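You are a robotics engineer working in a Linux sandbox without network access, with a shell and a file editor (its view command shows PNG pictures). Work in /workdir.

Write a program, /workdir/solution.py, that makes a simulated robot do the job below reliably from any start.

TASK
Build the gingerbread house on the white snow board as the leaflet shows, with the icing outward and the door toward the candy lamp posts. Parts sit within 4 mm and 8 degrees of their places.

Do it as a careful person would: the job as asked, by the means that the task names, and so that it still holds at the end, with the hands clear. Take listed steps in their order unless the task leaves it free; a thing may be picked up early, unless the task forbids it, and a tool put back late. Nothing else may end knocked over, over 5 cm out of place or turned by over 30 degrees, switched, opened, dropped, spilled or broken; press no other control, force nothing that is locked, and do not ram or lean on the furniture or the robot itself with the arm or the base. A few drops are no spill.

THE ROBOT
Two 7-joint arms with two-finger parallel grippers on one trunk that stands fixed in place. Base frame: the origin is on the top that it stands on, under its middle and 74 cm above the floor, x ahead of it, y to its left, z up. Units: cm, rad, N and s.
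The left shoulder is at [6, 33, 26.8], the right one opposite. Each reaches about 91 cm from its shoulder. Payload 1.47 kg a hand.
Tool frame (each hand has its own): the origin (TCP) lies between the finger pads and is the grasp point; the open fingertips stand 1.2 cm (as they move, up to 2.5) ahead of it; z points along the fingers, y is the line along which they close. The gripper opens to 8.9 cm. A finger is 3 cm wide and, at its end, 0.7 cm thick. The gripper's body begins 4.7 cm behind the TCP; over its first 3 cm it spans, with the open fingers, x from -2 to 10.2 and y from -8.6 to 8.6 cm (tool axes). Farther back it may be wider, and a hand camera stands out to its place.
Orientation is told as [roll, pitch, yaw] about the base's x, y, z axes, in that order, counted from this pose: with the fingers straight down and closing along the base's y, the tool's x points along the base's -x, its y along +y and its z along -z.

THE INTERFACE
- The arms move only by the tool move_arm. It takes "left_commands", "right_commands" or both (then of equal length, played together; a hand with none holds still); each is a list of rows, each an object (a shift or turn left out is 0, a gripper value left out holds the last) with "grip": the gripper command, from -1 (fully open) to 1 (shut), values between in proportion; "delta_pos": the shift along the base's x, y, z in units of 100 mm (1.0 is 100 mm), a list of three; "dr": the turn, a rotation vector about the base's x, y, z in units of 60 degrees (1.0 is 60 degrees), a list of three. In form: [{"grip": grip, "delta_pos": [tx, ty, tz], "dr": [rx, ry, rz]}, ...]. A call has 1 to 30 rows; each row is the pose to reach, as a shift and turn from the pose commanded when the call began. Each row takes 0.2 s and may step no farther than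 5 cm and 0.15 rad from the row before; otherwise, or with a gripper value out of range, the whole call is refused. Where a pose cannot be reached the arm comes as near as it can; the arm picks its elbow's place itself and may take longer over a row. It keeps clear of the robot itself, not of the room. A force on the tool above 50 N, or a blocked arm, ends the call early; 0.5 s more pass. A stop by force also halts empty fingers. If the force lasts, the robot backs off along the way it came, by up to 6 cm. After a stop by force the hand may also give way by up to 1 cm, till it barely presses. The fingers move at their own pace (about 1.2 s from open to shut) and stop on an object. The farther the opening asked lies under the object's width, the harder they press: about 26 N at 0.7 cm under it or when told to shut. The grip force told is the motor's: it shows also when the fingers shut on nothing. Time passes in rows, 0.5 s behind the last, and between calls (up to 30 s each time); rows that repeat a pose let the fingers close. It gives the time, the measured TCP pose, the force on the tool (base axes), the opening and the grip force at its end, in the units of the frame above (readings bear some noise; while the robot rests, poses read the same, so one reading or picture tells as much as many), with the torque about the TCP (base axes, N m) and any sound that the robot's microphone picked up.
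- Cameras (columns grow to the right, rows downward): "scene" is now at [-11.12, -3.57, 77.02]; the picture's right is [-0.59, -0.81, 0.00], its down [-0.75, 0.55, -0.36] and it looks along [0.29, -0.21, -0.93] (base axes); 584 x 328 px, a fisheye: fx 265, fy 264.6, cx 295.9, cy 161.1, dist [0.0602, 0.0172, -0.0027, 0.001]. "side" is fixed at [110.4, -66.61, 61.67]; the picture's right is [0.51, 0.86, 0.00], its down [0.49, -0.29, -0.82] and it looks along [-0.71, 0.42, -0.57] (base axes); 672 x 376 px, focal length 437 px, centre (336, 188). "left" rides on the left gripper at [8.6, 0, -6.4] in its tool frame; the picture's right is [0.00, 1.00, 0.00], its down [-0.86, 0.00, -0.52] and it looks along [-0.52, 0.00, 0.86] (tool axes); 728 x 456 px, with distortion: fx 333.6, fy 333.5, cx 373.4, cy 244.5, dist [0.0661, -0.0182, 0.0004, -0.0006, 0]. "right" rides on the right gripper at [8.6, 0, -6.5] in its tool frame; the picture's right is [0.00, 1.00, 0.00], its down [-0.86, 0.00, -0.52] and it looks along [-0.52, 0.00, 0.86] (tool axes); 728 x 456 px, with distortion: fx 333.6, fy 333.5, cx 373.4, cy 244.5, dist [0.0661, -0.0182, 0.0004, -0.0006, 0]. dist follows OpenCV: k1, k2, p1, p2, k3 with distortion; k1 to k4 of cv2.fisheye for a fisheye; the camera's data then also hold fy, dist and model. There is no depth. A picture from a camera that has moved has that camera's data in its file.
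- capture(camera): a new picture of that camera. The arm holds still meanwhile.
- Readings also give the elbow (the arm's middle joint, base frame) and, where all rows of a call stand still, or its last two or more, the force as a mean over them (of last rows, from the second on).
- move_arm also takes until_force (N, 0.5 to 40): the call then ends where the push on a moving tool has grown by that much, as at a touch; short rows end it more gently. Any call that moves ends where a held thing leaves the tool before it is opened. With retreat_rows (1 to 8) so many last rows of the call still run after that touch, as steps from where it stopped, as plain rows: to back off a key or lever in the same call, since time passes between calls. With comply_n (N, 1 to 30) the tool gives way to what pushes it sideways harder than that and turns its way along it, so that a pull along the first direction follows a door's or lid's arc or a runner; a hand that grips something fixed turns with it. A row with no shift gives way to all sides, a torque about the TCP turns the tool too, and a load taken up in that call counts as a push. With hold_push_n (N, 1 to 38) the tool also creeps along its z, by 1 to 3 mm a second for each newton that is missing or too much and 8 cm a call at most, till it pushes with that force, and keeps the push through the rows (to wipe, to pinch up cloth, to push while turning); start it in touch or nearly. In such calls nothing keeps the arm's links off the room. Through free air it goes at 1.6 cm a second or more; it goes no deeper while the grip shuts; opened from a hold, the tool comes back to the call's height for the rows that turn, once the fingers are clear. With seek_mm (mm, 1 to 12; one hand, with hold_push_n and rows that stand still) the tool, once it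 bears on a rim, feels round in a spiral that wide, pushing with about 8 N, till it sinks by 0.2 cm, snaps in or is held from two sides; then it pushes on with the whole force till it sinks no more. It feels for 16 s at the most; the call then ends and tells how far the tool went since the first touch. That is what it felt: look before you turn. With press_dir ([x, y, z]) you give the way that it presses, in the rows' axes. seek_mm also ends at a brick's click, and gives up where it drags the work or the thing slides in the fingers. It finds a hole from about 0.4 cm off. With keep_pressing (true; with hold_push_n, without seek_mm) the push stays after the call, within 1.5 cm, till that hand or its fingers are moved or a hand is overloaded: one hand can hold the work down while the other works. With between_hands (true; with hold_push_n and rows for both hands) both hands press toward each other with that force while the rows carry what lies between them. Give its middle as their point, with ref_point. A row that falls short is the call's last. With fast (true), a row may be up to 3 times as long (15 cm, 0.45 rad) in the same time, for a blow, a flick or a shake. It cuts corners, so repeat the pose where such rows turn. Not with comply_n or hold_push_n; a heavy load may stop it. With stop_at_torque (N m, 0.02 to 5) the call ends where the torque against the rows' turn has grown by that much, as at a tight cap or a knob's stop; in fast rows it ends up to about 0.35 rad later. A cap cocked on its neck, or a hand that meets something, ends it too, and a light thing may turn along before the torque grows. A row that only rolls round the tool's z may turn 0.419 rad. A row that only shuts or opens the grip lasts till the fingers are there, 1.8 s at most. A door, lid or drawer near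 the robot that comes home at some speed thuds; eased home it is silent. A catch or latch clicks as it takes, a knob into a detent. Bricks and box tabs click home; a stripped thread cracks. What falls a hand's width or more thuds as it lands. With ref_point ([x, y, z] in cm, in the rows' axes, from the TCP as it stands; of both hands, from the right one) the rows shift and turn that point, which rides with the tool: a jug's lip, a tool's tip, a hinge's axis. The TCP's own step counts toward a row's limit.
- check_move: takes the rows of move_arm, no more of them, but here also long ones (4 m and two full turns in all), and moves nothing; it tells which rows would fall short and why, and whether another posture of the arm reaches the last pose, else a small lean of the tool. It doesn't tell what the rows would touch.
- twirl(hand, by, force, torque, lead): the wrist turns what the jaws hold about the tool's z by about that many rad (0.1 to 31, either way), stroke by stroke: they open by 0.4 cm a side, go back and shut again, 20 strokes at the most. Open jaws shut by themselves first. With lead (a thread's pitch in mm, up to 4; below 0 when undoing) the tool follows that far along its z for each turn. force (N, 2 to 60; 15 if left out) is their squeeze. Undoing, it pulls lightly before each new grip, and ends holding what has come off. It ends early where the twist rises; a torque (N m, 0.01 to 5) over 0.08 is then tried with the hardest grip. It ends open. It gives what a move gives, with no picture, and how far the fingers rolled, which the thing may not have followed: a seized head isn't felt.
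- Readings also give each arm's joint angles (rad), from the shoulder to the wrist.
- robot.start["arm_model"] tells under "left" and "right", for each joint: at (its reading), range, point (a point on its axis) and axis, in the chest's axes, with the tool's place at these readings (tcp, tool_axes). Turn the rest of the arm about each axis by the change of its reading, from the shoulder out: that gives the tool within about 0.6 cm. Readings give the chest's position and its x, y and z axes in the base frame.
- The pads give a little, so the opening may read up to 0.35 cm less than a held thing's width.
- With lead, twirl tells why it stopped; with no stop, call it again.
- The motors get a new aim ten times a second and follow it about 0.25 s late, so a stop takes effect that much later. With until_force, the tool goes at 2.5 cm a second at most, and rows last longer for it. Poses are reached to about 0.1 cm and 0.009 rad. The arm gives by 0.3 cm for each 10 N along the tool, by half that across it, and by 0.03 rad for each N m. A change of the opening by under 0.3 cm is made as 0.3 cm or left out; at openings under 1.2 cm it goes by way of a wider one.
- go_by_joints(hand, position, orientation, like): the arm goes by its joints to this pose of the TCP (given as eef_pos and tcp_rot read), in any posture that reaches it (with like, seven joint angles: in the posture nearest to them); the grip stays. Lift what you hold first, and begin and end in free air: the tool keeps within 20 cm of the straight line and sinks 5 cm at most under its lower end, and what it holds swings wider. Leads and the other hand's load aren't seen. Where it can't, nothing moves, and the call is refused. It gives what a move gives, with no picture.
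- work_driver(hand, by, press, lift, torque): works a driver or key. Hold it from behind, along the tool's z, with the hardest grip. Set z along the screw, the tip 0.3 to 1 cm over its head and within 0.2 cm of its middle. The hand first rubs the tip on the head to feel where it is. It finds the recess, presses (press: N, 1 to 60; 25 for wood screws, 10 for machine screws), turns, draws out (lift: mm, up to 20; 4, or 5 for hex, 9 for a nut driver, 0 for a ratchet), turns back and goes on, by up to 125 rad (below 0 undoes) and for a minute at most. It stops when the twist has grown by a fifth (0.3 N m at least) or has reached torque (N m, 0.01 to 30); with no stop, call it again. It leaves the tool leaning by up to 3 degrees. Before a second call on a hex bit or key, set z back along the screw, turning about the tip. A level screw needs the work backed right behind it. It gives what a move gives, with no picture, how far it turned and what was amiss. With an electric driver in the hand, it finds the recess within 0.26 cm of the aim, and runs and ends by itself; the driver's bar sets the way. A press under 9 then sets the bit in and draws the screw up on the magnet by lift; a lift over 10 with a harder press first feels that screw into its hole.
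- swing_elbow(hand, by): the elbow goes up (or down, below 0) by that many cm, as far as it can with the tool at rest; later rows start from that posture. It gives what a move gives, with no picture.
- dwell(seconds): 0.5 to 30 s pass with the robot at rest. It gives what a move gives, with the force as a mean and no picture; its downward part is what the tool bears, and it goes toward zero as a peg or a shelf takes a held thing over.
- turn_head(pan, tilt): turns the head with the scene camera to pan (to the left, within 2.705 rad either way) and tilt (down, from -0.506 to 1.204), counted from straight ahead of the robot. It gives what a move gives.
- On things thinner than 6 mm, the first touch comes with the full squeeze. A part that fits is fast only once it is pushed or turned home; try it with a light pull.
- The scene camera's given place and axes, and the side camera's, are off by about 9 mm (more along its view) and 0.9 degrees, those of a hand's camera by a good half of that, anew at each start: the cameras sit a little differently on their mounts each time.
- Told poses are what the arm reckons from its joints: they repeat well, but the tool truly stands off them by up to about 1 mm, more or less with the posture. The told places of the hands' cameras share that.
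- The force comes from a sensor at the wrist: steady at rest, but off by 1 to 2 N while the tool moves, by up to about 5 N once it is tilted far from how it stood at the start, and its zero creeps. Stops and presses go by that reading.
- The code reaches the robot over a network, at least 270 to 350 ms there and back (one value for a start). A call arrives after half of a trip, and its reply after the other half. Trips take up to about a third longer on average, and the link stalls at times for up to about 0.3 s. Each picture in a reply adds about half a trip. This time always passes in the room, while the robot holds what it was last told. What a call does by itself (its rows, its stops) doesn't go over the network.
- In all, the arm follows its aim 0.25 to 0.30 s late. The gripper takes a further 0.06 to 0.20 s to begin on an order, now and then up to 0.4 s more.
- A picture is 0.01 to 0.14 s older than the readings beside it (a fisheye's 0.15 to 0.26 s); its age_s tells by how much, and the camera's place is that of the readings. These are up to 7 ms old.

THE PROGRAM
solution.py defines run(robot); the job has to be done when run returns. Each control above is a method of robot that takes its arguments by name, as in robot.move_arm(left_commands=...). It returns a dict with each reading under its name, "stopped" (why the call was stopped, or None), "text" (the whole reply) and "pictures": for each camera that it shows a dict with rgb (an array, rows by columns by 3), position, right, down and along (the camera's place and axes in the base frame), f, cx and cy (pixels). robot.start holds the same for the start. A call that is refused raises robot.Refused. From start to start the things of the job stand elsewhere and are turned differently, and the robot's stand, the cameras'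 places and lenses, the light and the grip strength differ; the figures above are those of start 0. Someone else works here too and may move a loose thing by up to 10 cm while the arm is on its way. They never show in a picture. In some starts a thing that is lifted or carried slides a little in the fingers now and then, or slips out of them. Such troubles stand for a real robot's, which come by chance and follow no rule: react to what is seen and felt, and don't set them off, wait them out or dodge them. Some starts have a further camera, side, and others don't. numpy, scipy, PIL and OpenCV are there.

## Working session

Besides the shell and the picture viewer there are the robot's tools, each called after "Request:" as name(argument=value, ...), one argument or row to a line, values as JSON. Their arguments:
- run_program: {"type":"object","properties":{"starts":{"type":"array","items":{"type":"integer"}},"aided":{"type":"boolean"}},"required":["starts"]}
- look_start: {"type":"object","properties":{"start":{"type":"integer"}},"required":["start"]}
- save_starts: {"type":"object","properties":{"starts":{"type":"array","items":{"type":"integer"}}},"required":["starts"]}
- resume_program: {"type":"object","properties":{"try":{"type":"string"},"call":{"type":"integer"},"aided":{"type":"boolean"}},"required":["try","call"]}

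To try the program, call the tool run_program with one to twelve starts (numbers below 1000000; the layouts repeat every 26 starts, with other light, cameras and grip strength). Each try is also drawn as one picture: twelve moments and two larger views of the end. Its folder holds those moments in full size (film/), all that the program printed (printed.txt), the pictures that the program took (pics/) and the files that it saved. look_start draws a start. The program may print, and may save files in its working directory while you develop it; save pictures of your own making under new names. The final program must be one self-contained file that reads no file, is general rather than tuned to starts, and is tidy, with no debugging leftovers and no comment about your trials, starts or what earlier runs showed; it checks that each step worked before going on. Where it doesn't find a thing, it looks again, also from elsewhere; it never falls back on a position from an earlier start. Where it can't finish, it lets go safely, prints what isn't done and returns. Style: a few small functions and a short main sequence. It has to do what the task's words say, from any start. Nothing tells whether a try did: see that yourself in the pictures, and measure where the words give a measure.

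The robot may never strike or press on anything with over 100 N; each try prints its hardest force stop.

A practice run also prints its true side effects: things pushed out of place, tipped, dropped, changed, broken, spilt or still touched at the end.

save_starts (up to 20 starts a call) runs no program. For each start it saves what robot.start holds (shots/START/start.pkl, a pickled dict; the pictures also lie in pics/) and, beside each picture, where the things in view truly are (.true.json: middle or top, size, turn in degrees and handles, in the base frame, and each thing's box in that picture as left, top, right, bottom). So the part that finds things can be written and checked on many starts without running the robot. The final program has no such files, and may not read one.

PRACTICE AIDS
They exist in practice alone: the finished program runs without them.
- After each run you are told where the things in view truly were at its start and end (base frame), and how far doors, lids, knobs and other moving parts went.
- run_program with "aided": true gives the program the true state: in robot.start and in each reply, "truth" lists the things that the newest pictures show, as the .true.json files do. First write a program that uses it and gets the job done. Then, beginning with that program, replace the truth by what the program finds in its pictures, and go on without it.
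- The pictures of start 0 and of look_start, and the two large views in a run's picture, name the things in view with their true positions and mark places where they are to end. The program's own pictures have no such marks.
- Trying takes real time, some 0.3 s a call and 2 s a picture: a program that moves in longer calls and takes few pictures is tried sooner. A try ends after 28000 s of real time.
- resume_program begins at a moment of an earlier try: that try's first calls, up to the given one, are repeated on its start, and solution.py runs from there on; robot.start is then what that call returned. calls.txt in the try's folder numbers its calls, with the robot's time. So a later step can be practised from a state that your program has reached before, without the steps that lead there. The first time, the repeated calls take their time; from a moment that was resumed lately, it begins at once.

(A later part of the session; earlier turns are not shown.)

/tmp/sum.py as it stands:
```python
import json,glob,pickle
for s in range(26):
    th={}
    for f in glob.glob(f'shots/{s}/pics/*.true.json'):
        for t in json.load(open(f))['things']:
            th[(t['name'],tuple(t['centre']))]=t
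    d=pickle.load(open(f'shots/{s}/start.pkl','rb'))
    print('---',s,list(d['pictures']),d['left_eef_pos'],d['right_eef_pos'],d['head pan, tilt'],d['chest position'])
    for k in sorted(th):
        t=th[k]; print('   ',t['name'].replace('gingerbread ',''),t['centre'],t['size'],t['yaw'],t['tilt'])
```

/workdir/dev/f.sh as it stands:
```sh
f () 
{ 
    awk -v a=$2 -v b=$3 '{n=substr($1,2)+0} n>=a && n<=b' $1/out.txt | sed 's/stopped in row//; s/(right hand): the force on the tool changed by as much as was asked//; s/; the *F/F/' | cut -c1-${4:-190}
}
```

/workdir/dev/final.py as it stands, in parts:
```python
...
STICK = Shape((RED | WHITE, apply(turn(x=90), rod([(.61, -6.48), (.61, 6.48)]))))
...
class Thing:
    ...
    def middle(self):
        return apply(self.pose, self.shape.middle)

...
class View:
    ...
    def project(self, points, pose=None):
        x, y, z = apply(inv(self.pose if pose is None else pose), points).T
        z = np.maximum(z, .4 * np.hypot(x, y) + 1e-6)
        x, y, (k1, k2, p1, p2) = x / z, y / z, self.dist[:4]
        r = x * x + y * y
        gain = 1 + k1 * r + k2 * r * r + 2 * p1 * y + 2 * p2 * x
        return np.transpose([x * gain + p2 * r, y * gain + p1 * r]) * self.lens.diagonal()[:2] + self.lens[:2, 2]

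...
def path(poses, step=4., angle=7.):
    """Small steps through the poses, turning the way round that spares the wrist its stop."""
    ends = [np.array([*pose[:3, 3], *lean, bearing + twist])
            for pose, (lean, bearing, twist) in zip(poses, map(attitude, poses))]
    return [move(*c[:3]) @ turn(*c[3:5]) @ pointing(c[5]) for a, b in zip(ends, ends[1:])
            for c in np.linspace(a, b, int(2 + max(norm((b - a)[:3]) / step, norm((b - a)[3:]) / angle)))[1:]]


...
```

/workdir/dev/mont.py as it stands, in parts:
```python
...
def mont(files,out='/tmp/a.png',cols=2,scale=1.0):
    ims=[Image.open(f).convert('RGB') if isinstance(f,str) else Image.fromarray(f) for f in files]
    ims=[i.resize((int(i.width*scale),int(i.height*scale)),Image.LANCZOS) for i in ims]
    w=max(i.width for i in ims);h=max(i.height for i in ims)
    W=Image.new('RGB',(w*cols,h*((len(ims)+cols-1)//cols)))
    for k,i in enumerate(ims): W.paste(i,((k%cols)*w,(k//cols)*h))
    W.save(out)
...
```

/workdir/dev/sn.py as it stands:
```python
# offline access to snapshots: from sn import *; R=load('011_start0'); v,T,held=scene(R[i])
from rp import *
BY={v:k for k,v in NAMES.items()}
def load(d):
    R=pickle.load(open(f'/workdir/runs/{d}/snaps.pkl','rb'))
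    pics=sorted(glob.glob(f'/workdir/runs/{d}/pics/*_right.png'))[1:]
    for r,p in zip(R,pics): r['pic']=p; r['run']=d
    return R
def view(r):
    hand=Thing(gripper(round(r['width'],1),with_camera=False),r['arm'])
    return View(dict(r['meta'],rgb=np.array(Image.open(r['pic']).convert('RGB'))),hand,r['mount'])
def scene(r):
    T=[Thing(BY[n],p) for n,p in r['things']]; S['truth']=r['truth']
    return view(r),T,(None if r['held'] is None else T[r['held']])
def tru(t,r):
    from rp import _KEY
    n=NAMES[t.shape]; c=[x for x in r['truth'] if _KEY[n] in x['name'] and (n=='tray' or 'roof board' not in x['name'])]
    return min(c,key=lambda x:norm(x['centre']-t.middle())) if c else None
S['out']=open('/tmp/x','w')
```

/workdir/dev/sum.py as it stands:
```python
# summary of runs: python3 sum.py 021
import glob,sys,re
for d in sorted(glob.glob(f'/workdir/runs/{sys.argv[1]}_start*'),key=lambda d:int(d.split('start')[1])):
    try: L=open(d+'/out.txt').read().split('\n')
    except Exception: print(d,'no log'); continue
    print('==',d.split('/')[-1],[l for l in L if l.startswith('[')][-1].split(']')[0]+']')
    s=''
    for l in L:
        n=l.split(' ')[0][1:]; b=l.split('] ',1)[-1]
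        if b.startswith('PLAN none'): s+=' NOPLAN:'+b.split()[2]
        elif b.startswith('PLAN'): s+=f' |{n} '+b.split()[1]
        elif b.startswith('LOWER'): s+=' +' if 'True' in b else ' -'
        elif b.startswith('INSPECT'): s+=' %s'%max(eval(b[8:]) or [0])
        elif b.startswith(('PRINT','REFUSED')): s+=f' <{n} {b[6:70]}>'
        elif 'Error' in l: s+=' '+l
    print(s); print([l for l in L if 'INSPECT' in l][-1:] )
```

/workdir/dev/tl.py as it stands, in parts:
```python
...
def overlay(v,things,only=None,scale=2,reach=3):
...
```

Request:
run_program(
  starts=[301,296,424,425,401,428,430,432,433,434,435,436],
  aided=true,
)

```text
start 301: the program ran to its end; ended at 1395 s after 551 calls; force stops 0; side effects: none; picture: runs/026_start301/film.png
truly, at the start (base frame, cm): white snow board middle [49.3, -17.3, 1.2], turned 18.0 degrees; gingerbread window gable middle [23.5, -6.8, 6.5], turned 0.0 degrees; gingerbread door gable middle [23.5, -12.4, 6.5], turned 0.0 degrees; gingerbread side wall middle [23.5, -18.0, 4.2], turned 0.0 degrees; gingerbread side wall middle [23.5, -23.6, 4.2], turned 0.0 degrees; gingerbread roof middle [76.0, -10.3, 2.3], turned 85.0 degrees; gingerbread roof middle [75.0, -21.9, 2.3], turned 85.0 degrees; peppermint ridge stick middle [74.3, -30.9, 2.3], turned 85.0 degrees; candy lamp post middle [12.2, -23.9, 0.7], turned -88.0 degrees; candy lamp post middle [34.8, -23.0, 0.7], turned -97.0 degrees; iced fir cookie middle [23.5, -29.2, 4.4], turned 0.0 degrees; gingerbread leaflet middle [42.7, 11.2, 13.3], turned 6.0 degrees; gingerbread rack middle [23.5, -18.0, 1.2], turned 0.0 degrees
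truly, at the end (base frame, cm): white snow board middle [49.1, -17.4, 1.2], turned 18.0 degrees; gingerbread window gable middle [46.6, -9.8, 6.7], turned -162.0 degrees; gingerbread door gable middle [50.0, -20.2, 6.7], turned 18.0 degrees; gingerbread side wall middle [53.1, -13.4, 4.4], turned 108.0 degrees; gingerbread side wall middle [43.4, -16.5, 4.4], turned -72.0 degrees; gingerbread roof middle [52.3, -13.7, 10.7], turned 18.0 degrees; gingerbread roof middle [44.4, -16.3, 10.7], turned -162.0 degrees; peppermint ridge stick middle [48.3, -15.0, 13.1], turned -162.0 degrees; candy lamp post middle [48.8, -25.7, 4.0], turned -179.0 degrees; candy lamp post middle [54.2, -23.9, 4.0], turned -152.0 degrees; iced fir cookie middle [58.9, -21.8, 4.6], turned 18.0 degrees; gingerbread rack middle [23.5, -18.0, 1.2], turned 0.0 degrees; gingerbread leaflet middle [42.7, 11.2, 13.3], turned 6.0 degrees; roof board middle [75.2, -19.7, 1.1], turned -5.0 degrees
right wall: no part for it is within reach
left lamp post: no part for it is within reach
left lamp post: no part for it is within reach
The house is built.

start 296: the program ran to its end; ended at 883 s after 361 calls; force stops 0; side effects: none; picture: runs/026_start296/film.png
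truly, at the start (base frame, cm): white snow board middle [49.9, -20.2, 1.2], turned -9.0 degrees; gingerbread window gable middle [23.5, -6.8, 6.5], turned 0.0 degrees; gingerbread door gable middle [23.5, -12.4, 6.5], turned 0.0 degrees; gingerbread side wall middle [23.5, -18.0, 4.2], turned 0.0 degrees; gingerbread side wall middle [23.5, -23.6, 4.2], turned 0.0 degrees; gingerbread roof middle [76.1, -10.0, 2.3], turned 85.0 degrees; gingerbread roof middle [75.2, -21.6, 2.3], turned 85.0 degrees; peppermint ridge stick middle [74.4, -30.6, 2.3], turned 85.0 degrees; candy lamp post middle [17.7, -15.2, 3.8], turned -60.0 degrees; candy lamp post middle [34.7, -26.8, 1.2], turned 83.0 degrees; iced fir cookie middle [23.5, -29.2, 4.4], turned 0.0 degrees; gingerbread leaflet middle [42.0, 10.0, 13.3], turned 6.0 degrees; gingerbread rack middle [23.5, -18.0, 1.2], turned 0.0 degrees; roof board middle [75.3, -19.4, 1.1], turned -5.0 degrees
truly, at the end (base frame, cm): white snow board middle [49.9, -20.2, 1.2], turned -9.0 degrees; gingerbread window gable middle [51.2, -12.3, 6.7], turned 171.0 degrees; gingerbread door gable middle [49.5, -23.2, 6.7], turned -9.0 degrees; gingerbread side wall middle [55.4, -18.4, 4.4], turned 81.0 degrees; gingerbread side wall middle [45.2, -17.0, 4.4], turned -99.0 degrees; gingerbread roof middle [54.4, -18.3, 10.7], turned -9.0 degrees; gingerbread roof middle [46.2, -17.0, 10.7], turned 171.0 degrees; peppermint ridge stick middle [50.3, -17.7, 13.1], turned 171.0 degrees; candy lamp post middle [45.9, -27.4, 4.0], turned 142.0 degrees; candy lamp post middle [51.5, -28.3, 4.0], turned -177.0 degrees; iced fir cookie middle [56.7, -28.5, 4.6], turned -9.0 degrees; gingerbread rack middle [23.5, -18.0, 1.2], turned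 0.0 degrees; gingerbread leaflet middle [42.0, 10.0, 13.3], turned 6.0 degrees; roof board middle [75.3, -19.4, 1.1], turned -5.0 degrees
The house is built.

start 424: the program ran to its end; ended at 775 s after 328 calls; force stops 0; side effects: none; picture: runs/026_start424/film.png
truly, at the start (base frame, cm): white snow board middle [47.9, -19.1, 1.2], turned -13.0 degrees; gingerbread window gable middle [23.5, -6.8, 6.5], turned 0.0 degrees; gingerbread door gable middle [23.5, -12.4, 6.5], turned 0.0 degrees; gingerbread side wall middle [23.5, -18.0, 4.2], turned 0.0 degrees; gingerbread side wall middle [23.5, -23.6, 4.2], turned 0.0 degrees; gingerbread roof middle [75.0, -10.0, 2.3], turned 91.0 degrees; gingerbread roof middle [75.2, -21.6, 2.3], turned 91.0 degrees; peppermint ridge stick middle [75.4, -30.6, 2.3], turned 91.0 degrees; candy lamp post middle [17.6, -31.3, 3.8], turned -10.0 degrees; candy lamp post middle [29.5, -26.3, 3.8], turned -106.0 degrees; iced fir cookie middle [23.5, -29.2, 4.4], turned 0.0 degrees; gingerbread leaflet middle [47.6, 12.2, 13.3], turned 1.0 degrees; gingerbread rack middle [23.5, -18.0, 1.2], turned 0.0 degrees
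truly, at the end (base frame, cm): white snow board middle [47.7, -19.1, 1.2], turned -13.0 degrees; gingerbread window gable middle [49.6, -11.3, 6.7], turned 167.0 degrees; gingerbread door gable middle [47.0, -21.9, 6.7], turned -14.0 degrees; gingerbread side wall middle [53.3, -17.9, 4.4], turned 77.0 degrees; gingerbread side wall middle [43.3, -15.5, 4.4], turned -103.0 degrees; gingerbread roof middle [44.3, -15.6, 10.7], turned 166.0 degrees; gingerbread roof middle [52.4, -17.5, 10.7], turned 166.0 degrees; peppermint ridge stick middle [48.3, -16.7, 13.1], turned 166.0 degrees; candy lamp post middle [43.2, -26.0, 4.0], turned -94.0 degrees; candy lamp post middle [48.6, -27.4, 4.0], turned 160.0 degrees; iced fir cookie middle [53.8, -28.0, 4.6], turned -13.0 degrees; gingerbread rack middle [23.5, -18.0, 1.2], turned 0.0 degrees; gingerbread leaflet middle [47.6, 12.2, 13.3], turned 1.0 degrees; roof board middle [75.2, -19.4, 1.1], turned 1.0 degrees
The house is built.

start 425: the program ran to its end; ended at 773 s after 333 calls; force stops 0; side effects: none; picture: runs/026_start425/film.png
truly, at the start (base frame, cm): white snow board middle [48.3, -18.9, 1.2], turned 3.0 degrees; gingerbread window gable middle [23.5, -6.8, 6.5], turned 0.0 degrees; gingerbread door gable middle [23.5, -12.4, 6.5], turned 0.0 degrees; gingerbread side wall middle [23.5, -18.0, 4.2], turned 0.0 degrees; gingerbread side wall middle [23.5, -23.6, 4.2], turned 0.0 degrees; gingerbread roof middle [72.5, -8.6, 2.3], turned 90.0 degrees; gingerbread roof middle [72.5, -20.2, 2.3], turned 90.0 degrees; peppermint ridge stick middle [72.5, -29.2, 2.3], turned 90.0 degrees; candy lamp post middle [11.5, -21.8, 2.8], turned 123.0 degrees; candy lamp post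 middle [30.1, -29.8, 3.8], turned 0.0 degrees; iced fir cookie middle [23.5, -29.2, 4.4], turned 0.0 degrees; gingerbread leaflet middle [45.2, 11.2, 13.3], turned 8.0 degrees; gingerbread rack middle [23.5, -18.0, 1.2], turned 0.0 degrees
truly, at the end (base frame, cm): white snow board middle [48.1, -19.0, 1.2], turned 3.0 degrees; gingerbread window gable middle [47.7, -11.0, 6.7], turned -177.0 degrees; gingerbread door gable middle [48.2, -21.9, 6.7], turned 3.0 degrees; gingerbread side wall middle [53.2, -16.3, 4.4], turned 93.0 degrees; gingerbread side wall middle [42.8, -16.8, 4.4], turned -87.0 degrees; gingerbread roof middle [52.1, -16.3, 10.7], turned 3.0 degrees; gingerbread roof middle [43.8, -16.6, 10.7], turned -177.0 degrees; peppermint ridge stick middle [48.0, -16.5, 13.1], turned -177.0 degrees; candy lamp post middle [45.7, -26.9, 4.0], turned -3.0 degrees; candy lamp post middle [51.3, -26.6, 4.0], turned -93.0 degrees; iced fir cookie middle [56.5, -25.7, 4.6], turned 3.0 degrees; gingerbread rack middle [23.5, -18.0, 1.2], turned 0.0 degrees; gingerbread leaflet middle [45.2, 11.2, 13.3], turned 8.0 degrees; roof board middle [72.5, -18.0, 1.1], turned 0.0 degrees
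The house is built.

start 401: the program ran to its end; ended at 1008 s after 410 calls; force stops 0; side effects: none; picture: runs/026_start401/film.png
truly, at the start (base frame, cm): white snow board middle [52.0, -18.9, 1.2], turned 1.0 degrees; gingerbread window gable middle [23.5, -6.8, 6.5], turned 0.0 degrees; gingerbread door gable middle [23.5, -12.4, 6.5], turned 0.0 degrees; gingerbread side wall middle [23.5, -18.0, 4.2], turned 0.0 degrees; gingerbread side wall middle [23.5, -23.6, 4.2], turned 0.0 degrees; gingerbread roof middle [75.8, -8.4, 2.3], turned 95.0 degrees; gingerbread roof middle [76.8, -19.9, 2.3], turned 95.0 degrees; peppermint ridge stick middle [77.5, -28.9, 2.3], turned 95.0 degrees; candy lamp post middle [8.4, -23.0, 2.8], turned -124.0 degrees; candy lamp post middle [30.1, -29.8, 3.8], turned 0.0 degrees; iced fir cookie middle [23.5, -29.2, 4.4], turned 0.0 degrees; gingerbread leaflet middle [46.2, 10.4, 13.3], turned -3.0 degrees; gingerbread rack middle [23.5, -18.0, 1.2], turned 0.0 degrees
truly, at the end (base frame, cm): white snow board middle [52.1, -18.9, 1.2], turned 0.0 degrees; gingerbread window gable middle [52.1, -10.9, 6.7], turned -180.0 degrees; gingerbread door gable middle [52.1, -21.8, 6.7], turned 0.0 degrees; gingerbread side wall middle [57.2, -16.3, 4.4], turned 90.0 degrees; gingerbread side wall middle [46.9, -16.4, 4.4], turned -90.0 degrees; gingerbread roof middle [56.2, -16.4, 10.7], turned 0.0 degrees; gingerbread roof middle [48.0, -16.3, 10.7], turned -180.0 degrees; peppermint ridge stick middle [52.1, -16.3, 13.1], turned -180.0 degrees; candy lamp post middle [49.3, -26.7, 4.0], turned 82.0 degrees; candy lamp post middle [54.9, -26.7, 4.0], turned -75.0 degrees; iced fir cookie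 middle [60.1, -26.0, 4.6], turned 0.0 degrees; gingerbread rack middle [23.5, -18.0, 1.2], turned 0.0 degrees; gingerbread leaflet middle [46.2, 10.4, 13.3], turned -3.0 degrees
right roof: a part has moved
left lamp post: a part has moved
The house is built.

start 428: the program ran to its end; ended at 773 s after 330 calls; force stops 0; side effects: none; picture: runs/026_start428/film.png
truly, at the start (base frame, cm): white snow board middle [50.1, -21.2, 1.2], turned 0.0 degrees; gingerbread window gable middle [23.5, -6.8, 6.5], turned 0.0 degrees; gingerbread door gable middle [23.5, -12.4, 6.5], turned 0.0 degrees; gingerbread side wall middle [23.5, -18.0, 4.2], turned 0.0 degrees; gingerbread side wall middle [23.5, -23.6, 4.2], turned 0.0 degrees; gingerbread roof middle [72.5, -8.6, 2.3], turned 90.0 degrees; gingerbread roof middle [72.5, -20.2, 2.3], turned 90.0 degrees; peppermint ridge stick middle [72.5, -29.2, 2.3], turned 90.0 degrees; candy lamp post middle [14.0, -24.7, 2.8], turned 30.0 degrees; candy lamp post middle [33.2, -24.2, 2.8], turned 159.0 degrees; iced fir cookie middle [23.5, -29.2, 4.4], turned 0.0 degrees; gingerbread leaflet middle [38.9, 11.5, 13.3], turned -12.0 degrees; gingerbread rack middle [23.5, -18.0, 1.2], turned 0.0 degrees
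truly, at the end (base frame, cm): white snow board middle [50.2, -21.2, 1.2], turned 0.0 degrees; gingerbread window gable middle [50.3, -13.2, 6.7], turned 179.0 degrees; gingerbread door gable middle [50.2, -24.1, 6.7], turned -1.0 degrees; gingerbread side wall middle [55.3, -18.7, 4.4], turned 90.0 degrees; gingerbread side wall middle [45.1, -18.7, 4.4], turned -90.0 degrees; gingerbread roof middle [54.3, -18.6, 10.7], turned -1.0 degrees; gingerbread roof middle [46.1, -18.6, 10.7], turned 179.0 degrees; peppermint ridge stick middle [50.2, -18.7, 13.1], turned 179.0 degrees; candy lamp post middle [47.3, -29.0, 4.0], turned -86.0 degrees; candy lamp post middle [52.9, -29.0, 4.0], turned 111.0 degrees; iced fir cookie middle [58.1, -28.4, 4.6], turned -1.0 degrees; gingerbread rack middle [23.5, -18.0, 1.2], turned 0.0 degrees; gingerbread leaflet middle [38.9, 11.5, 13.3], turned -12.0 degrees; roof board middle [72.5, -18.0, 1.1], turned 0.0 degrees
The house is built.

start 430: the program ran to its end; ended at 788 s after 339 calls; force stops 0; side effects: none; picture: runs/026_start430/film.png
truly, at the start (base frame, cm): white snow board middle [48.6, -19.8, 1.2], turned -8.0 degrees; gingerbread window gable middle [24.4, -7.1, 6.5], turned -1.0 degrees; gingerbread door gable middle [24.3, -12.7, 6.5], turned -1.0 degrees; gingerbread side wall middle [24.2, -18.3, 4.2], turned -1.0 degrees; gingerbread side wall middle [24.1, -23.9, 4.2], turned -1.0 degrees; gingerbread roof middle [72.5, -8.6, 2.3], turned 90.0 degrees; gingerbread roof middle [72.5, -20.2, 2.3], turned 90.0 degrees; peppermint ridge stick middle [72.5, -29.2, 2.3], turned 90.0 degrees; candy lamp post middle [15.8, -18.1, 3.8], turned 155.0 degrees; candy lamp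 post middle [31.9, -26.1, 3.8], turned -175.0 degrees; iced fir cookie middle [24.0, -29.5, 4.4], turned -1.0 degrees; gingerbread leaflet middle [47.5, 12.3, 13.3], turned 11.0 degrees; gingerbread rack middle [24.2, -18.3, 1.2], turned -1.0 degrees
truly, at the end (base frame, cm): white snow board middle [48.3, -19.7, 1.2], turned -7.0 degrees; gingerbread window gable middle [49.3, -11.8, 6.7], turned 173.0 degrees; gingerbread door gable middle [47.9, -22.6, 6.7], turned -7.0 degrees; gingerbread side wall middle [53.7, -17.7, 4.4], turned 83.0 degrees; gingerbread side wall middle [43.5, -16.7, 4.4], turned -97.0 degrees; gingerbread roof middle [52.7, -17.7, 10.7], turned -7.0 degrees; gingerbread roof middle [44.5, -16.6, 10.7], turned 173.0 degrees; peppermint ridge stick middle [48.6, -17.1, 13.1], turned 173.0 degrees; candy lamp post middle [44.6, -27.1, 4.0], turned -10.0 degrees; candy lamp post middle [50.2, -27.8, 4.0], turned 42.0 degrees; iced fir cookie middle [55.4, -27.8, 4.6], turned -7.0 degrees; gingerbread rack middle [24.2, -18.3, 1.2], turned -1.0 degrees; roof board middle [72.5, -18.0, 1.1], turned 0.0 degrees; gingerbread leaflet middle [47.5, 12.3, 13.3], turned 11.0 degrees
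The house is built.

start 432: the program ran to its end; ended at 779 s after 329 calls; force stops 0; side effects: none; picture: runs/026_start432/film.png
truly, at the start (base frame, cm): white snow board middle [48.3, -17.3, 1.2], turned -5.0 degrees; gingerbread window gable middle [23.5, -6.8, 6.5], turned 0.0 degrees; gingerbread door gable middle [23.5, -12.4, 6.5], turned 0.0 degrees; gingerbread side wall middle [23.5, -18.0, 4.2], turned 0.0 degrees; gingerbread side wall middle [23.5, -23.6, 4.2], turned 0.0 degrees; gingerbread roof middle [72.7, -8.8, 2.3], turned 91.0 degrees; gingerbread roof middle [72.8, -20.4, 2.3], turned 91.0 degrees; peppermint ridge stick middle [72.9, -29.4, 2.3], turned 91.0 degrees; candy lamp post middle [14.1, -20.2, 2.8], turned -137.0 degrees; candy lamp post middle [31.7, -24.5, 3.8], turned -127.0 degrees; iced fir cookie middle [23.5, -29.2, 4.4], turned 0.0 degrees; gingerbread leaflet middle [45.2, 12.1, 13.3], turned 0.0 degrees; gingerbread rack middle [23.5, -18.0, 1.2], turned 0.0 degrees
truly, at the end (base frame, cm): white snow board middle [48.3, -17.3, 1.2], turned -5.0 degrees; gingerbread window gable middle [49.1, -9.4, 6.7], turned 175.0 degrees; gingerbread door gable middle [48.1, -20.3, 6.7], turned -5.0 degrees; gingerbread side wall middle [53.7, -15.2, 4.4], turned 85.0 degrees; gingerbread side wall middle [43.5, -14.4, 4.4], turned -95.0 degrees; gingerbread roof middle [44.5, -14.5, 10.7], turned 175.0 degrees; gingerbread roof middle [52.7, -15.1, 10.7], turned -5.0 degrees; peppermint ridge stick middle [48.6, -14.7, 13.1], turned 175.0 degrees; candy lamp post middle [44.8, -24.8, 4.0], turned 86.0 degrees; candy lamp post middle [50.4, -25.3, 4.0], turned 154.0 degrees; iced fir cookie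 middle [55.7, -25.2, 4.6], turned -5.0 degrees; gingerbread rack middle [23.5, -18.0, 1.2], turned 0.0 degrees; gingerbread leaflet middle [45.2, 12.1, 13.3], turned 0.0 degrees; roof board middle [72.8, -18.2, 1.1], turned 1.0 degrees
The house is built.

start 433: the program ran to its end; ended at 972 s after 402 calls; force stops 0; side effects: none; picture: runs/026_start433/film.png
truly, at the start (base frame, cm): white snow board middle [50.6, -22.2, 1.2], turned -1.0 degrees; gingerbread window gable middle [23.5, -6.8, 6.5], turned 0.0 degrees; gingerbread door gable middle [23.5, -12.4, 6.5], turned 0.0 degrees; gingerbread side wall middle [23.5, -18.0, 4.2], turned 0.0 degrees; gingerbread side wall middle [23.5, -23.6, 4.2], turned 0.0 degrees; gingerbread roof middle [72.5, -8.6, 2.3], turned 90.0 degrees; gingerbread roof middle [72.5, -20.2, 2.3], turned 90.0 degrees; peppermint ridge stick middle [72.5, -29.2, 2.3], turned 90.0 degrees; candy lamp post middle [17.4, -20.8, 3.8], turned -100.0 degrees; candy lamp post middle [34.0, -19.1, 2.8], turned -148.0 degrees; iced fir cookie middle [23.5, -29.2, 4.4], turned 0.0 degrees; gingerbread leaflet middle [50.4, 11.7, 13.3], turned 5.0 degrees; gingerbread rack middle [23.5, -18.0, 1.2], turned 0.0 degrees; roof board middle [72.5, -18.0, 1.1], turned 0.0 degrees
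truly, at the end (base frame, cm): white snow board middle [50.6, -22.2, 1.2], turned -1.0 degrees; gingerbread window gable middle [50.7, -14.2, 6.7], turned 179.0 degrees; gingerbread door gable middle [50.6, -25.1, 6.7], turned -1.0 degrees; gingerbread side wall middle [55.8, -19.7, 4.4], turned 89.0 degrees; gingerbread side wall middle [45.5, -19.7, 4.4], turned -91.0 degrees; gingerbread roof middle [54.8, -19.9, 10.7], turned -1.0 degrees; gingerbread roof middle [46.5, -19.6, 10.7], turned -1.0 degrees; peppermint ridge stick middle [50.6, -19.6, 13.1], turned 179.0 degrees; candy lamp post middle [47.7, -30.0, 4.0], turned 103.0 degrees; candy lamp post middle [53.3, -30.1, 4.0], turned 73.0 degrees; iced fir cookie middle [58.5, -29.6, 4.6], turned -1.0 degrees; gingerbread rack middle [23.5, -18.0, 1.2], turned 0.0 degrees; roof board middle [72.5, -18.0, 1.1], turned 0.0 degrees; gingerbread leaflet middle [50.4, 11.7, 13.3], turned 5.0 degrees
left roof: a part has moved
left roof: stopped in row 4 (right hand): the held thing left the tool; the commanded pose is now the measured one
The house is built.

start 434: the program ran to its end; ended at 766 s after 325 calls; force stops 0; side effects: none; picture: runs/026_start434/film.png
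truly, at the start (base frame, cm): white snow board middle [47.8, -19.9, 1.2], turned 7.0 degrees; gingerbread window gable middle [23.6, -6.7, 6.5], turned 1.0 degrees; gingerbread door gable middle [23.7, -12.3, 6.5], turned 1.0 degrees; gingerbread side wall middle [23.7, -17.9, 4.2], turned 1.0 degrees; gingerbread side wall middle [23.8, -23.5, 4.2], turned 1.0 degrees; gingerbread roof middle [73.7, -9.4, 2.3], turned 90.0 degrees; gingerbread roof middle [73.8, -21.0, 2.3], turned 90.0 degrees; peppermint ridge stick middle [73.8, -30.0, 2.3], turned 90.0 degrees; candy lamp post middle [19.7, -33.3, 2.8], turned 72.0 degrees; candy lamp post middle [31.5, -23.4, 3.8], turned 117.0 degrees; iced fir cookie middle [23.9, -29.1, 4.4], turned 1.0 degrees; gingerbread leaflet middle [48.7, 10.0, 13.3], turned -4.0 degrees; gingerbread rack middle [23.7, -17.9, 1.2], turned 1.0 degrees; roof board middle [73.8, -18.8, 1.1], turned 0.0 degrees
truly, at the end (base frame, cm): white snow board middle [47.8, -19.9, 1.2], turned 7.0 degrees; gingerbread window gable middle [46.8, -12.0, 6.7], turned -173.0 degrees; gingerbread door gable middle [48.2, -22.8, 6.7], turned 7.0 degrees; gingerbread side wall middle [52.6, -16.8, 4.4], turned 97.0 degrees; gingerbread side wall middle [42.4, -18.1, 4.4], turned -83.0 degrees; gingerbread roof middle [51.6, -16.8, 10.7], turned 7.0 degrees; gingerbread roof middle [43.4, -18.0, 10.7], turned -173.0 degrees; peppermint ridge stick middle [47.5, -17.5, 13.1], turned -173.0 degrees; candy lamp post middle [46.0, -28.0, 4.0], turned 56.0 degrees; candy lamp post middle [51.6, -27.3, 4.0], turned -24.0 degrees; iced fir cookie middle [56.7, -26.0, 4.6], turned 7.0 degrees; gingerbread rack middle [23.7, -17.9, 1.2], turned 1.0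 degrees; gingerbread leaflet middle [48.7, 10.0, 13.3], turned -4.0 degrees; roof board middle [73.8, -18.8, 1.1], turned 0.0 degrees
The house is built.

start 435: the program ran to its end; ended at 919 s after 379 calls; force stops 0; side effects: none; picture: runs/026_start435/film.png
truly, at the start (base frame, cm): white snow board middle [47.7, -23.8, 1.2], turned 2.0 degrees; gingerbread window gable middle [25.0, -7.6, 6.5], turned -4.0 degrees; gingerbread door gable middle [24.6, -13.2, 6.5], turned -4.0 degrees; gingerbread side wall middle [24.3, -18.8, 4.2], turned -4.0 degrees; gingerbread side wall middle [23.9, -24.4, 4.2], turned -4.0 degrees; gingerbread roof middle [72.5, -8.6, 2.3], turned 90.0 degrees; gingerbread roof middle [72.5, -20.2, 2.3], turned 90.0 degrees; peppermint ridge stick middle [72.5, -29.2, 2.3], turned 90.0 degrees; candy lamp post middle [17.4, -20.9, 3.8], turned 114.0 degrees; candy lamp post middle [28.5, -21.9, 3.8], turned 145.0 degrees; iced fir cookie middle [23.5, -30.0, 4.4], turned -4.0 degrees; gingerbread leaflet middle [41.7, 11.9, 13.3], turned 13.0 degrees; gingerbread rack middle [24.3, -18.8, 1.2], turned -4.0 degrees; roof board middle [72.5, -18.0, 1.1], turned 0.0 degrees
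truly, at the end (base frame, cm): white snow board middle [47.7, -23.8, 1.2], turned 2.0 degrees; gingerbread window gable middle [47.5, -15.8, 6.7], turned -178.0 degrees; gingerbread door gable middle [47.8, -26.8, 6.7], turned 2.0 degrees; gingerbread side wall middle [52.8, -21.1, 4.4], turned 92.0 degrees; gingerbread side wall middle [42.4, -21.6, 4.4], turned -88.0 degrees; gingerbread roof middle [51.8, -21.2, 10.7], turned 2.0 degrees; gingerbread roof middle [43.5, -21.5, 10.7], turned -178.0 degrees; peppermint ridge stick middle [47.6, -21.2, 13.1], turned -178.0 degrees; candy lamp post middle [45.2, -31.8, 4.0], turned -25.0 degrees; candy lamp post middle [50.7, -31.5, 4.0], turned 50.0 degrees; iced fir cookie middle [55.9, -30.7, 4.6], turned 2.0 degrees; gingerbread rack middle [24.3, -18.8, 1.2], turned -4.0 degrees; gingerbread leaflet middle [41.7, 11.9, 13.3], turned 13.0 degrees; roof board middle [72.5, -18.0, 1.1], turned 0.0 degrees
right roof: stopped in row 10 (right hand): the held thing left the tool; the commanded pose is now the measured one
The house is built.

start 436: the program ran to its end; ended at 982 s after 428 calls; force stops 0; side effects: none; picture: runs/026_start436/film.png
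truly, at the start (base frame, cm): white snow board middle [49.4, -20.7, 1.2], turned 3.0 degrees; gingerbread window gable middle [23.5, -6.8, 6.5], turned 0.0 degrees; gingerbread door gable middle [23.5, -12.4, 6.5], turned 0.0 degrees; gingerbread side wall middle [23.5, -18.0, 4.2], turned 0.0 degrees; gingerbread side wall middle [23.5, -23.6, 4.2], turned 0.0 degrees; gingerbread roof middle [74.7, -8.9, 2.3], turned 91.0 degrees; gingerbread roof middle [75.0, -20.5, 2.3], turned 91.0 degrees; peppermint ridge stick middle [75.2, -29.5, 2.3], turned 91.0 degrees; candy lamp post middle [15.7, -17.9, 3.8], turned -73.0 degrees; candy lamp post middle [33.4, -21.4, 2.8], turned 175.0 degrees; iced fir cookie middle [23.5, -29.2, 4.4], turned 0.0 degrees; gingerbread leaflet middle [45.0, 10.1, 13.3], turned 5.0 degrees; gingerbread rack middle [23.5, -18.0, 1.2], turned 0.0 degrees
truly, at the end (base frame, cm): white snow board middle [49.4, -20.7, 1.2], turned 3.0 degrees; gingerbread window gable middle [48.9, -12.8, 6.7], turned -177.0 degrees; gingerbread door gable middle [49.6, -23.6, 6.7], turned 3.0 degrees; gingerbread side wall middle [54.3, -17.8, 4.4], turned 93.0 degrees; gingerbread side wall middle [44.1, -18.6, 4.4], turned -87.0 degrees; gingerbread roof middle [53.4, -18.0, 10.7], turned 3.0 degrees; gingerbread roof middle [45.1, -18.3, 10.7], turned -177.0 degrees; peppermint ridge stick middle [49.5, -22.4, 13.1], turned -177.0 degrees; candy lamp post middle [15.7, -17.9, 3.8], turned -73.0 degrees; candy lamp post middle [33.4, -21.4, 2.8], turned 175.0 degrees; iced fir cookie middle [23.5, -29.2, 4.4], turned 0.0 degrees; gingerbread rack middle [23.5, -18.0, 1.2], turned 0.0 degrees; gingerbread leaflet middle [45.0, 10.1, 13.3],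 turned 5.0 degrees; roof board middle [74.9, -18.3, 1.1], turned 1.0 degrees
Not done: ridge stick, right lamp post, left lamp post, fir
```

```bash
cd /workdir/dev; python3 sum.py 026 | sed 's/\(NOPLAN:lamp \)\+/NOPLAN /g' | cut -c1-620
```

```text
== 026_start296 [361 883s]
 |23 window + 0.2 |60 door + 0.23 |91 side + 0.24 |123 side + 0.29 |155 roof + 0.43 |183 roof + 0.2 |213 stick + 0.2 |240 fallen |275 lamp + 0.55 |304 lamp + 0.38 |336 fir + 0.45 <361 The house is built.>
['[360 881s] INSPECT [0.17, 0.22, 0.0, 0.0, 0.11, 0.18, 0.12, 0.45, 0.36, 0.13]']
== 026_start301 [551 1395s]
 |23 window + 0.16 |60 door + 0.22 |93 side + 0.21 |125 side + 0.16 |156 roof + 1.3 NOPLAN:side <182 right wall: no part for it is within reach> |217 roof + 0.31 |245 stick + 0.68 NOPLAN |272 fallen |306 fallen |341 lamp + 0.35 NOPLAN <370 left lamp post: no part for it is within reach> NOPLAN <389 left lamp post: no part for it is within reach> NOPLAN |424 fallen |459 fallen |494 lamp + 0.34 |524 fir + 0.3 <551 The house is built.>
['[550 1393s] INSPECT [0.22, 0.3, 0.0, 0.0, 0.15, 0.08, 0.17, 0.17, 0.16, 0.13]']
== 026_start401 [410 1007s]
 |38 window + 0.13 |74 door + 0.16 |107 side + 0.23 |138 side + 0.23 |170 roof + 0.32 |199 roof <203 right roof: a part has moved> |223 roof + 0.16 |252 stick + 0.18 |279 lamp + 0.28 |310 lamp <313 left lamp post: a part has moved> |349 lamp + 0.23 |382 fir + 0.46 <410 The house is built.>
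['[409 1005s] INSPECT [0.17, 0.17, 0.0, 0.0, 0.15, 0.14, 0.09, 0.46, 0.15, 0.09]']
== 026_start424 [328 775s]
 |23 window + 0.19 |59 door + 0.2 |93 side + 0.21 |124 side + 0.21 |156 roof + 0.3 |184 roof + 0.28 |212 stick + 0.31 |238 lamp + 0.41 |269 lamp + 0.32 |300 fir + 0.42 <328 The house is built.>
['[327 773s] INSPECT [0.25, 0.09, 0.0, 0.0, 0.29, 0.19, 0.42, 0.38, 0.21, 0.11]']
== 026_start425 [333 773s]
 |23 window + 0.16 |59 door + 0.17 |92 side + 0.58 |124 side + 0.43 |155 roof + 0.23 |183 roof + 0.17 |212 stick + 0.21 |239 lamp + 0.33 |270 lamp + 0.65 |305 fir + 0.41 <333 The house is built.>
['[332 771s] INSPECT [0.19, 0.12, 0.0, 0.0, 0.12, 0.14, 0.16, 0.41, 0.12, 0.06]']
== 026_start428 [330 773s]
 |23 window + 0.16 |59 door + 0.19 |92 side + 0.17 |124 side + 0.16 |155 roof + 0.19 |183 roof + 0.23 |212 stick + 0.24 |239 lamp + 0.47 |269 lamp + 0.23 |301 fir + 0.26 <330 The house is built.>
['[329 771s] INSPECT [0.15, 0.09, 0.0, 0.0, 0.23, 0.26, 0.14, 0.15, 0.25, 0.09]']
== 026_start430 [339 787s]
 |23 window - + 0.2 |74 door + 0.18 |105 side + 0.23 |135 side + 0.31 |166 roof + 0.26 |194 roof + 0.25 |223 stick + 0.28 |249 lamp + 0.38 |281 lamp + 0.36 |313 fir + 0.36 <339 The house is built.>
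['[338 786s] INSPECT [0.28, 0.15, 0.0, 0.0, 0.16, 0.13, 0.15, 0.36, 0.15, 0.07]']
== 026_start432 [329 779s]
 |23 window + 0.16 |61 door + 0.16 |92 side + 0.2 |124 side + 0.21 |157 roof + 0.27 |185 roof + 0.3 |214 stick + 0.26 |240 lamp + 0.28 |271 lamp + 0.39 |303 fir + 0.34 <329 The house is built.>
['[328 777s] INSPECT [0.27, 0.23, 0.0, 0.0, 0.14, 0.25, 0.33, 0.34, 0.14, 0.07]']
== 026_start433 [402 972s]
 |23 window + 0.18 |60 door + 0.22 |92 side + 0.26 |123 side + 0.21 |154 roof <158 left roof: a part has moved> |178 roof <187 left roof: stopped in row 4 (right hand): the held thing left th> |223 roof + 0.42 |252 roof + 0.39 |281 stick + 0.66 |308 lamp + 0.67 |340 lamp + 0.53 |373 fir + 0.73 <402 The house is built.>
['[401 970s] INSPECT [0.48, 0.24, 0.0, 0.0, 0.33, 0.38, 0.73, 0.43, 0.33, 0.23]']
== 026_start434 [325 766s]
 |23 window + 0.13 |59 door + 0.17 |91 side + 0.15 |122 side + 0.19 |152 roof + 0.17 |180 roof + 0.27 |208 stick + 0.38 |235 lamp + 0.46 |267 lamp + 0.4 |298 fir + 0.4 <325 The house is built.>
['[324 764s] INSPECT [0.19, 0.16, 0.0, 0.0, 0.12, 0.35, 0.27, 0.4, 0.2, 0.1]']
== 026_start435 [379 919s]
 |38 window + 0.17 |75 door + 0.16 |107 side + 0.24 |139 side + 0.24 |171 roof + 0.21 |199 roof <208 right roof: stopped in row 10 (right hand): the held thing left > |229 roof + 0.27 |258 stick + 0.35 |286 lamp + 0.37 |318 lamp + 0.38 |350 fir + 0.37 <379 The house is built.>
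['[378 917s] INSPECT [0.23, 0.13, 0.0, 0.0, 0.07, 0.14, 0.37, 0.22, 0.17, 0.12]']
== 026_start436 [428 981s]
 |23 window + 0.09 |59 door + 0.17 |91 side + 0.24 |122 side + 0.54 |152 roof + 0.26 |181 roof + 0.29 |210 stick + 1.85 |237 stick + 2.29 |264 stick + 2.04 |291 stick + 1.95 |319 stick + 2.1 |346 stick + 2.1 |374 stick + 2.08 |401 stick + 2.04 <428 Not done: ridge stick, right lamp post, left lamp post, fir>
['[427 979s] INSPECT [0.14, 0.35, 0.0, 0.0, 0.39, 0.08, 2.04]']
```

```bash
cd /workdir/runs; source ../dev/f.sh; f 026_start436 0 23 200 | grep stick;  f 026_start436 210 264 170 | grep -v "track board\|roof\|window\|door"
```

```text
[18 39s]   best stick [(141, 193), (142, 197), (0, 14)] at(75.2 -29.5 2.4) tilt 1 ERR(0.0 -0.0 0.1) ttilt 90
[210 494s] PLAN stick drawback [0] tcp (-0.0 -0.0 1.6) z (0.00 0.00 -1.00) pick lean/twist (-0 0) 178 put (-0 -0) 254 cpu 26
[212 499s]   track stick (40, 60) at(75.3 -29.6 2.4) tilt 0 ERR(0.1 -0.1 0.1) ttilt 90
[212 499s]   track stick (40, 60) at(75.3 -29.6 2.4) tilt 0 ERR(0.1 -0.1 0.1) ttilt 90
[214 502s]   track stick (35, 54) at(75.3 -29.6 2.4) tilt 0 ERR(0.1 -0.1 0.1) ttilt 90
[214 502s]   track stick (70, 114) at(75.3 -29.6 2.3) tilt 0 ERR(0.1 -0.1 0.0) ttilt 90
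[216 509s]   grip 0.7 1.08 13.7
[220 518s]   load at(49.3 -18.2 17.6) tilt 0 ERR(0.1 0.0 0.0) ttilt 90 grip (0.01 0.05 1.60) (-0.00 0.00 -1.00) w 1.08 13.6
[223 522s]   load at(49.2 -18.2 14.9) tilt 0 ERR(0.0 0.0 0.1) ttilt 89 grip (0.01 0.05 1.60) (-0.00 0.00 -1.00) w 1.08 13.6
[225 526s] LOWER True (-0.01 -0.01 0.88)
[234 545s]   best stick [(70, 159), (68, 159), (64, 162)] at(49.2 -17.5 13.1) tilt 1 ERR(0.0 0.7 0.0) ttilt 90
[234 545s]   track stick (58, 146) at(49.2 -17.5 13.1) tilt 1 ERR(0.0 0.7 0.0) ttilt 90
[235 552s] INSPECT [0.13, 0.24, 0.0, 0.0, 0.09, 0.08, 1.85]
[237 554s] PLAN stick drawback [2] tcp (-0.0 -0.0 2.0) z (0.00 0.00 -1.00) pick lean/twist (-0 -0) 253 put (-0 -0) 254 cpu 31
[240 563s]   track stick (36, 62) at(49.2 -17.2 13.1) tilt 0 ERR(0.0 1.0 0.0) ttilt 90
[240 563s]   track stick (36, 62) at(49.2 -17.2 13.1) tilt 0 ERR(0.0 1.0 0.0) ttilt 90
[242 567s]   track stick (24, 54) at(49.3 -17.5 13.1) tilt 0 ERR(0.1 0.7 0.0) ttilt 90
[242 567s]   track stick (60, 116) at(49.2 -17.2 13.1) tilt 0 ERR(0.0 1.0 0.0) ttilt 90
[244 573s]   grip 0.7 1.12 12.3
[247 578s]   load at(49.3 -18.1 17.6) tilt 0 ERR(-0.0 1.0 0.0) ttilt 90 grip (-0.04 -0.00 2.15) (0.00 -0.00 -1.00) w 1.12 11.5
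[250 582s]   load at(49.3 -18.2 14.9) tilt 0 ERR(0.0 0.9 -0.0) ttilt 90 grip (-0.04 -0.00 2.15) (0.00 -0.00 -1.00) w 1.12 11.5
[252 586s] LOWER True (-0.04 -0.00 0.87)
[261 605s]   best stick [(79, 166), (71, 165), (69, 166)] at(49.3 -19.1 13.1) tilt 2 ERR(0.0 -0.0 0.0) ttilt 90
[261 605s]   track stick (79, 166) at(49.3 -19.1 13.1) tilt 2 ERR(0.0 -0.0 0.0) ttilt 90
[262 612s] INSPECT [0.47, 0.25, 0.0, 0.0, 0.14, 0.06, 2.29]
[264 614s] PLAN stick drawback [2] tcp (-0.0 -0.0 2.0) z (0.00 0.00 -1.00) pick lean/twist (-0 -0) 256 put (-0 -0) 254 cpu 36
```

```bash
cd /workdir/dev; cat > /tmp/a1.py <<'E'
import sys; sys.path.insert(0,'/workdir/dev')
from sn import *
R=load('026_start436'); ims=[]
for r in R:
    if r['n'] in (212,220,223) or 228<r['n']<235:
        v,T,h=scene(r); st=[t for t in T if t.shape is STICK]
        c=v.project([st[0].middle()])[0]*2; im=overlay(v,T,st,2); x=int(np.clip(c[0]-250,0,956)); y=int(np.clip(c[1]-220,0,472)); ims.append(im[y:y+440,x:x+500])
mont(ims,'/tmp/a.png',3)
E
python3 /tmp/a1.py
```

```text
(no output)
```

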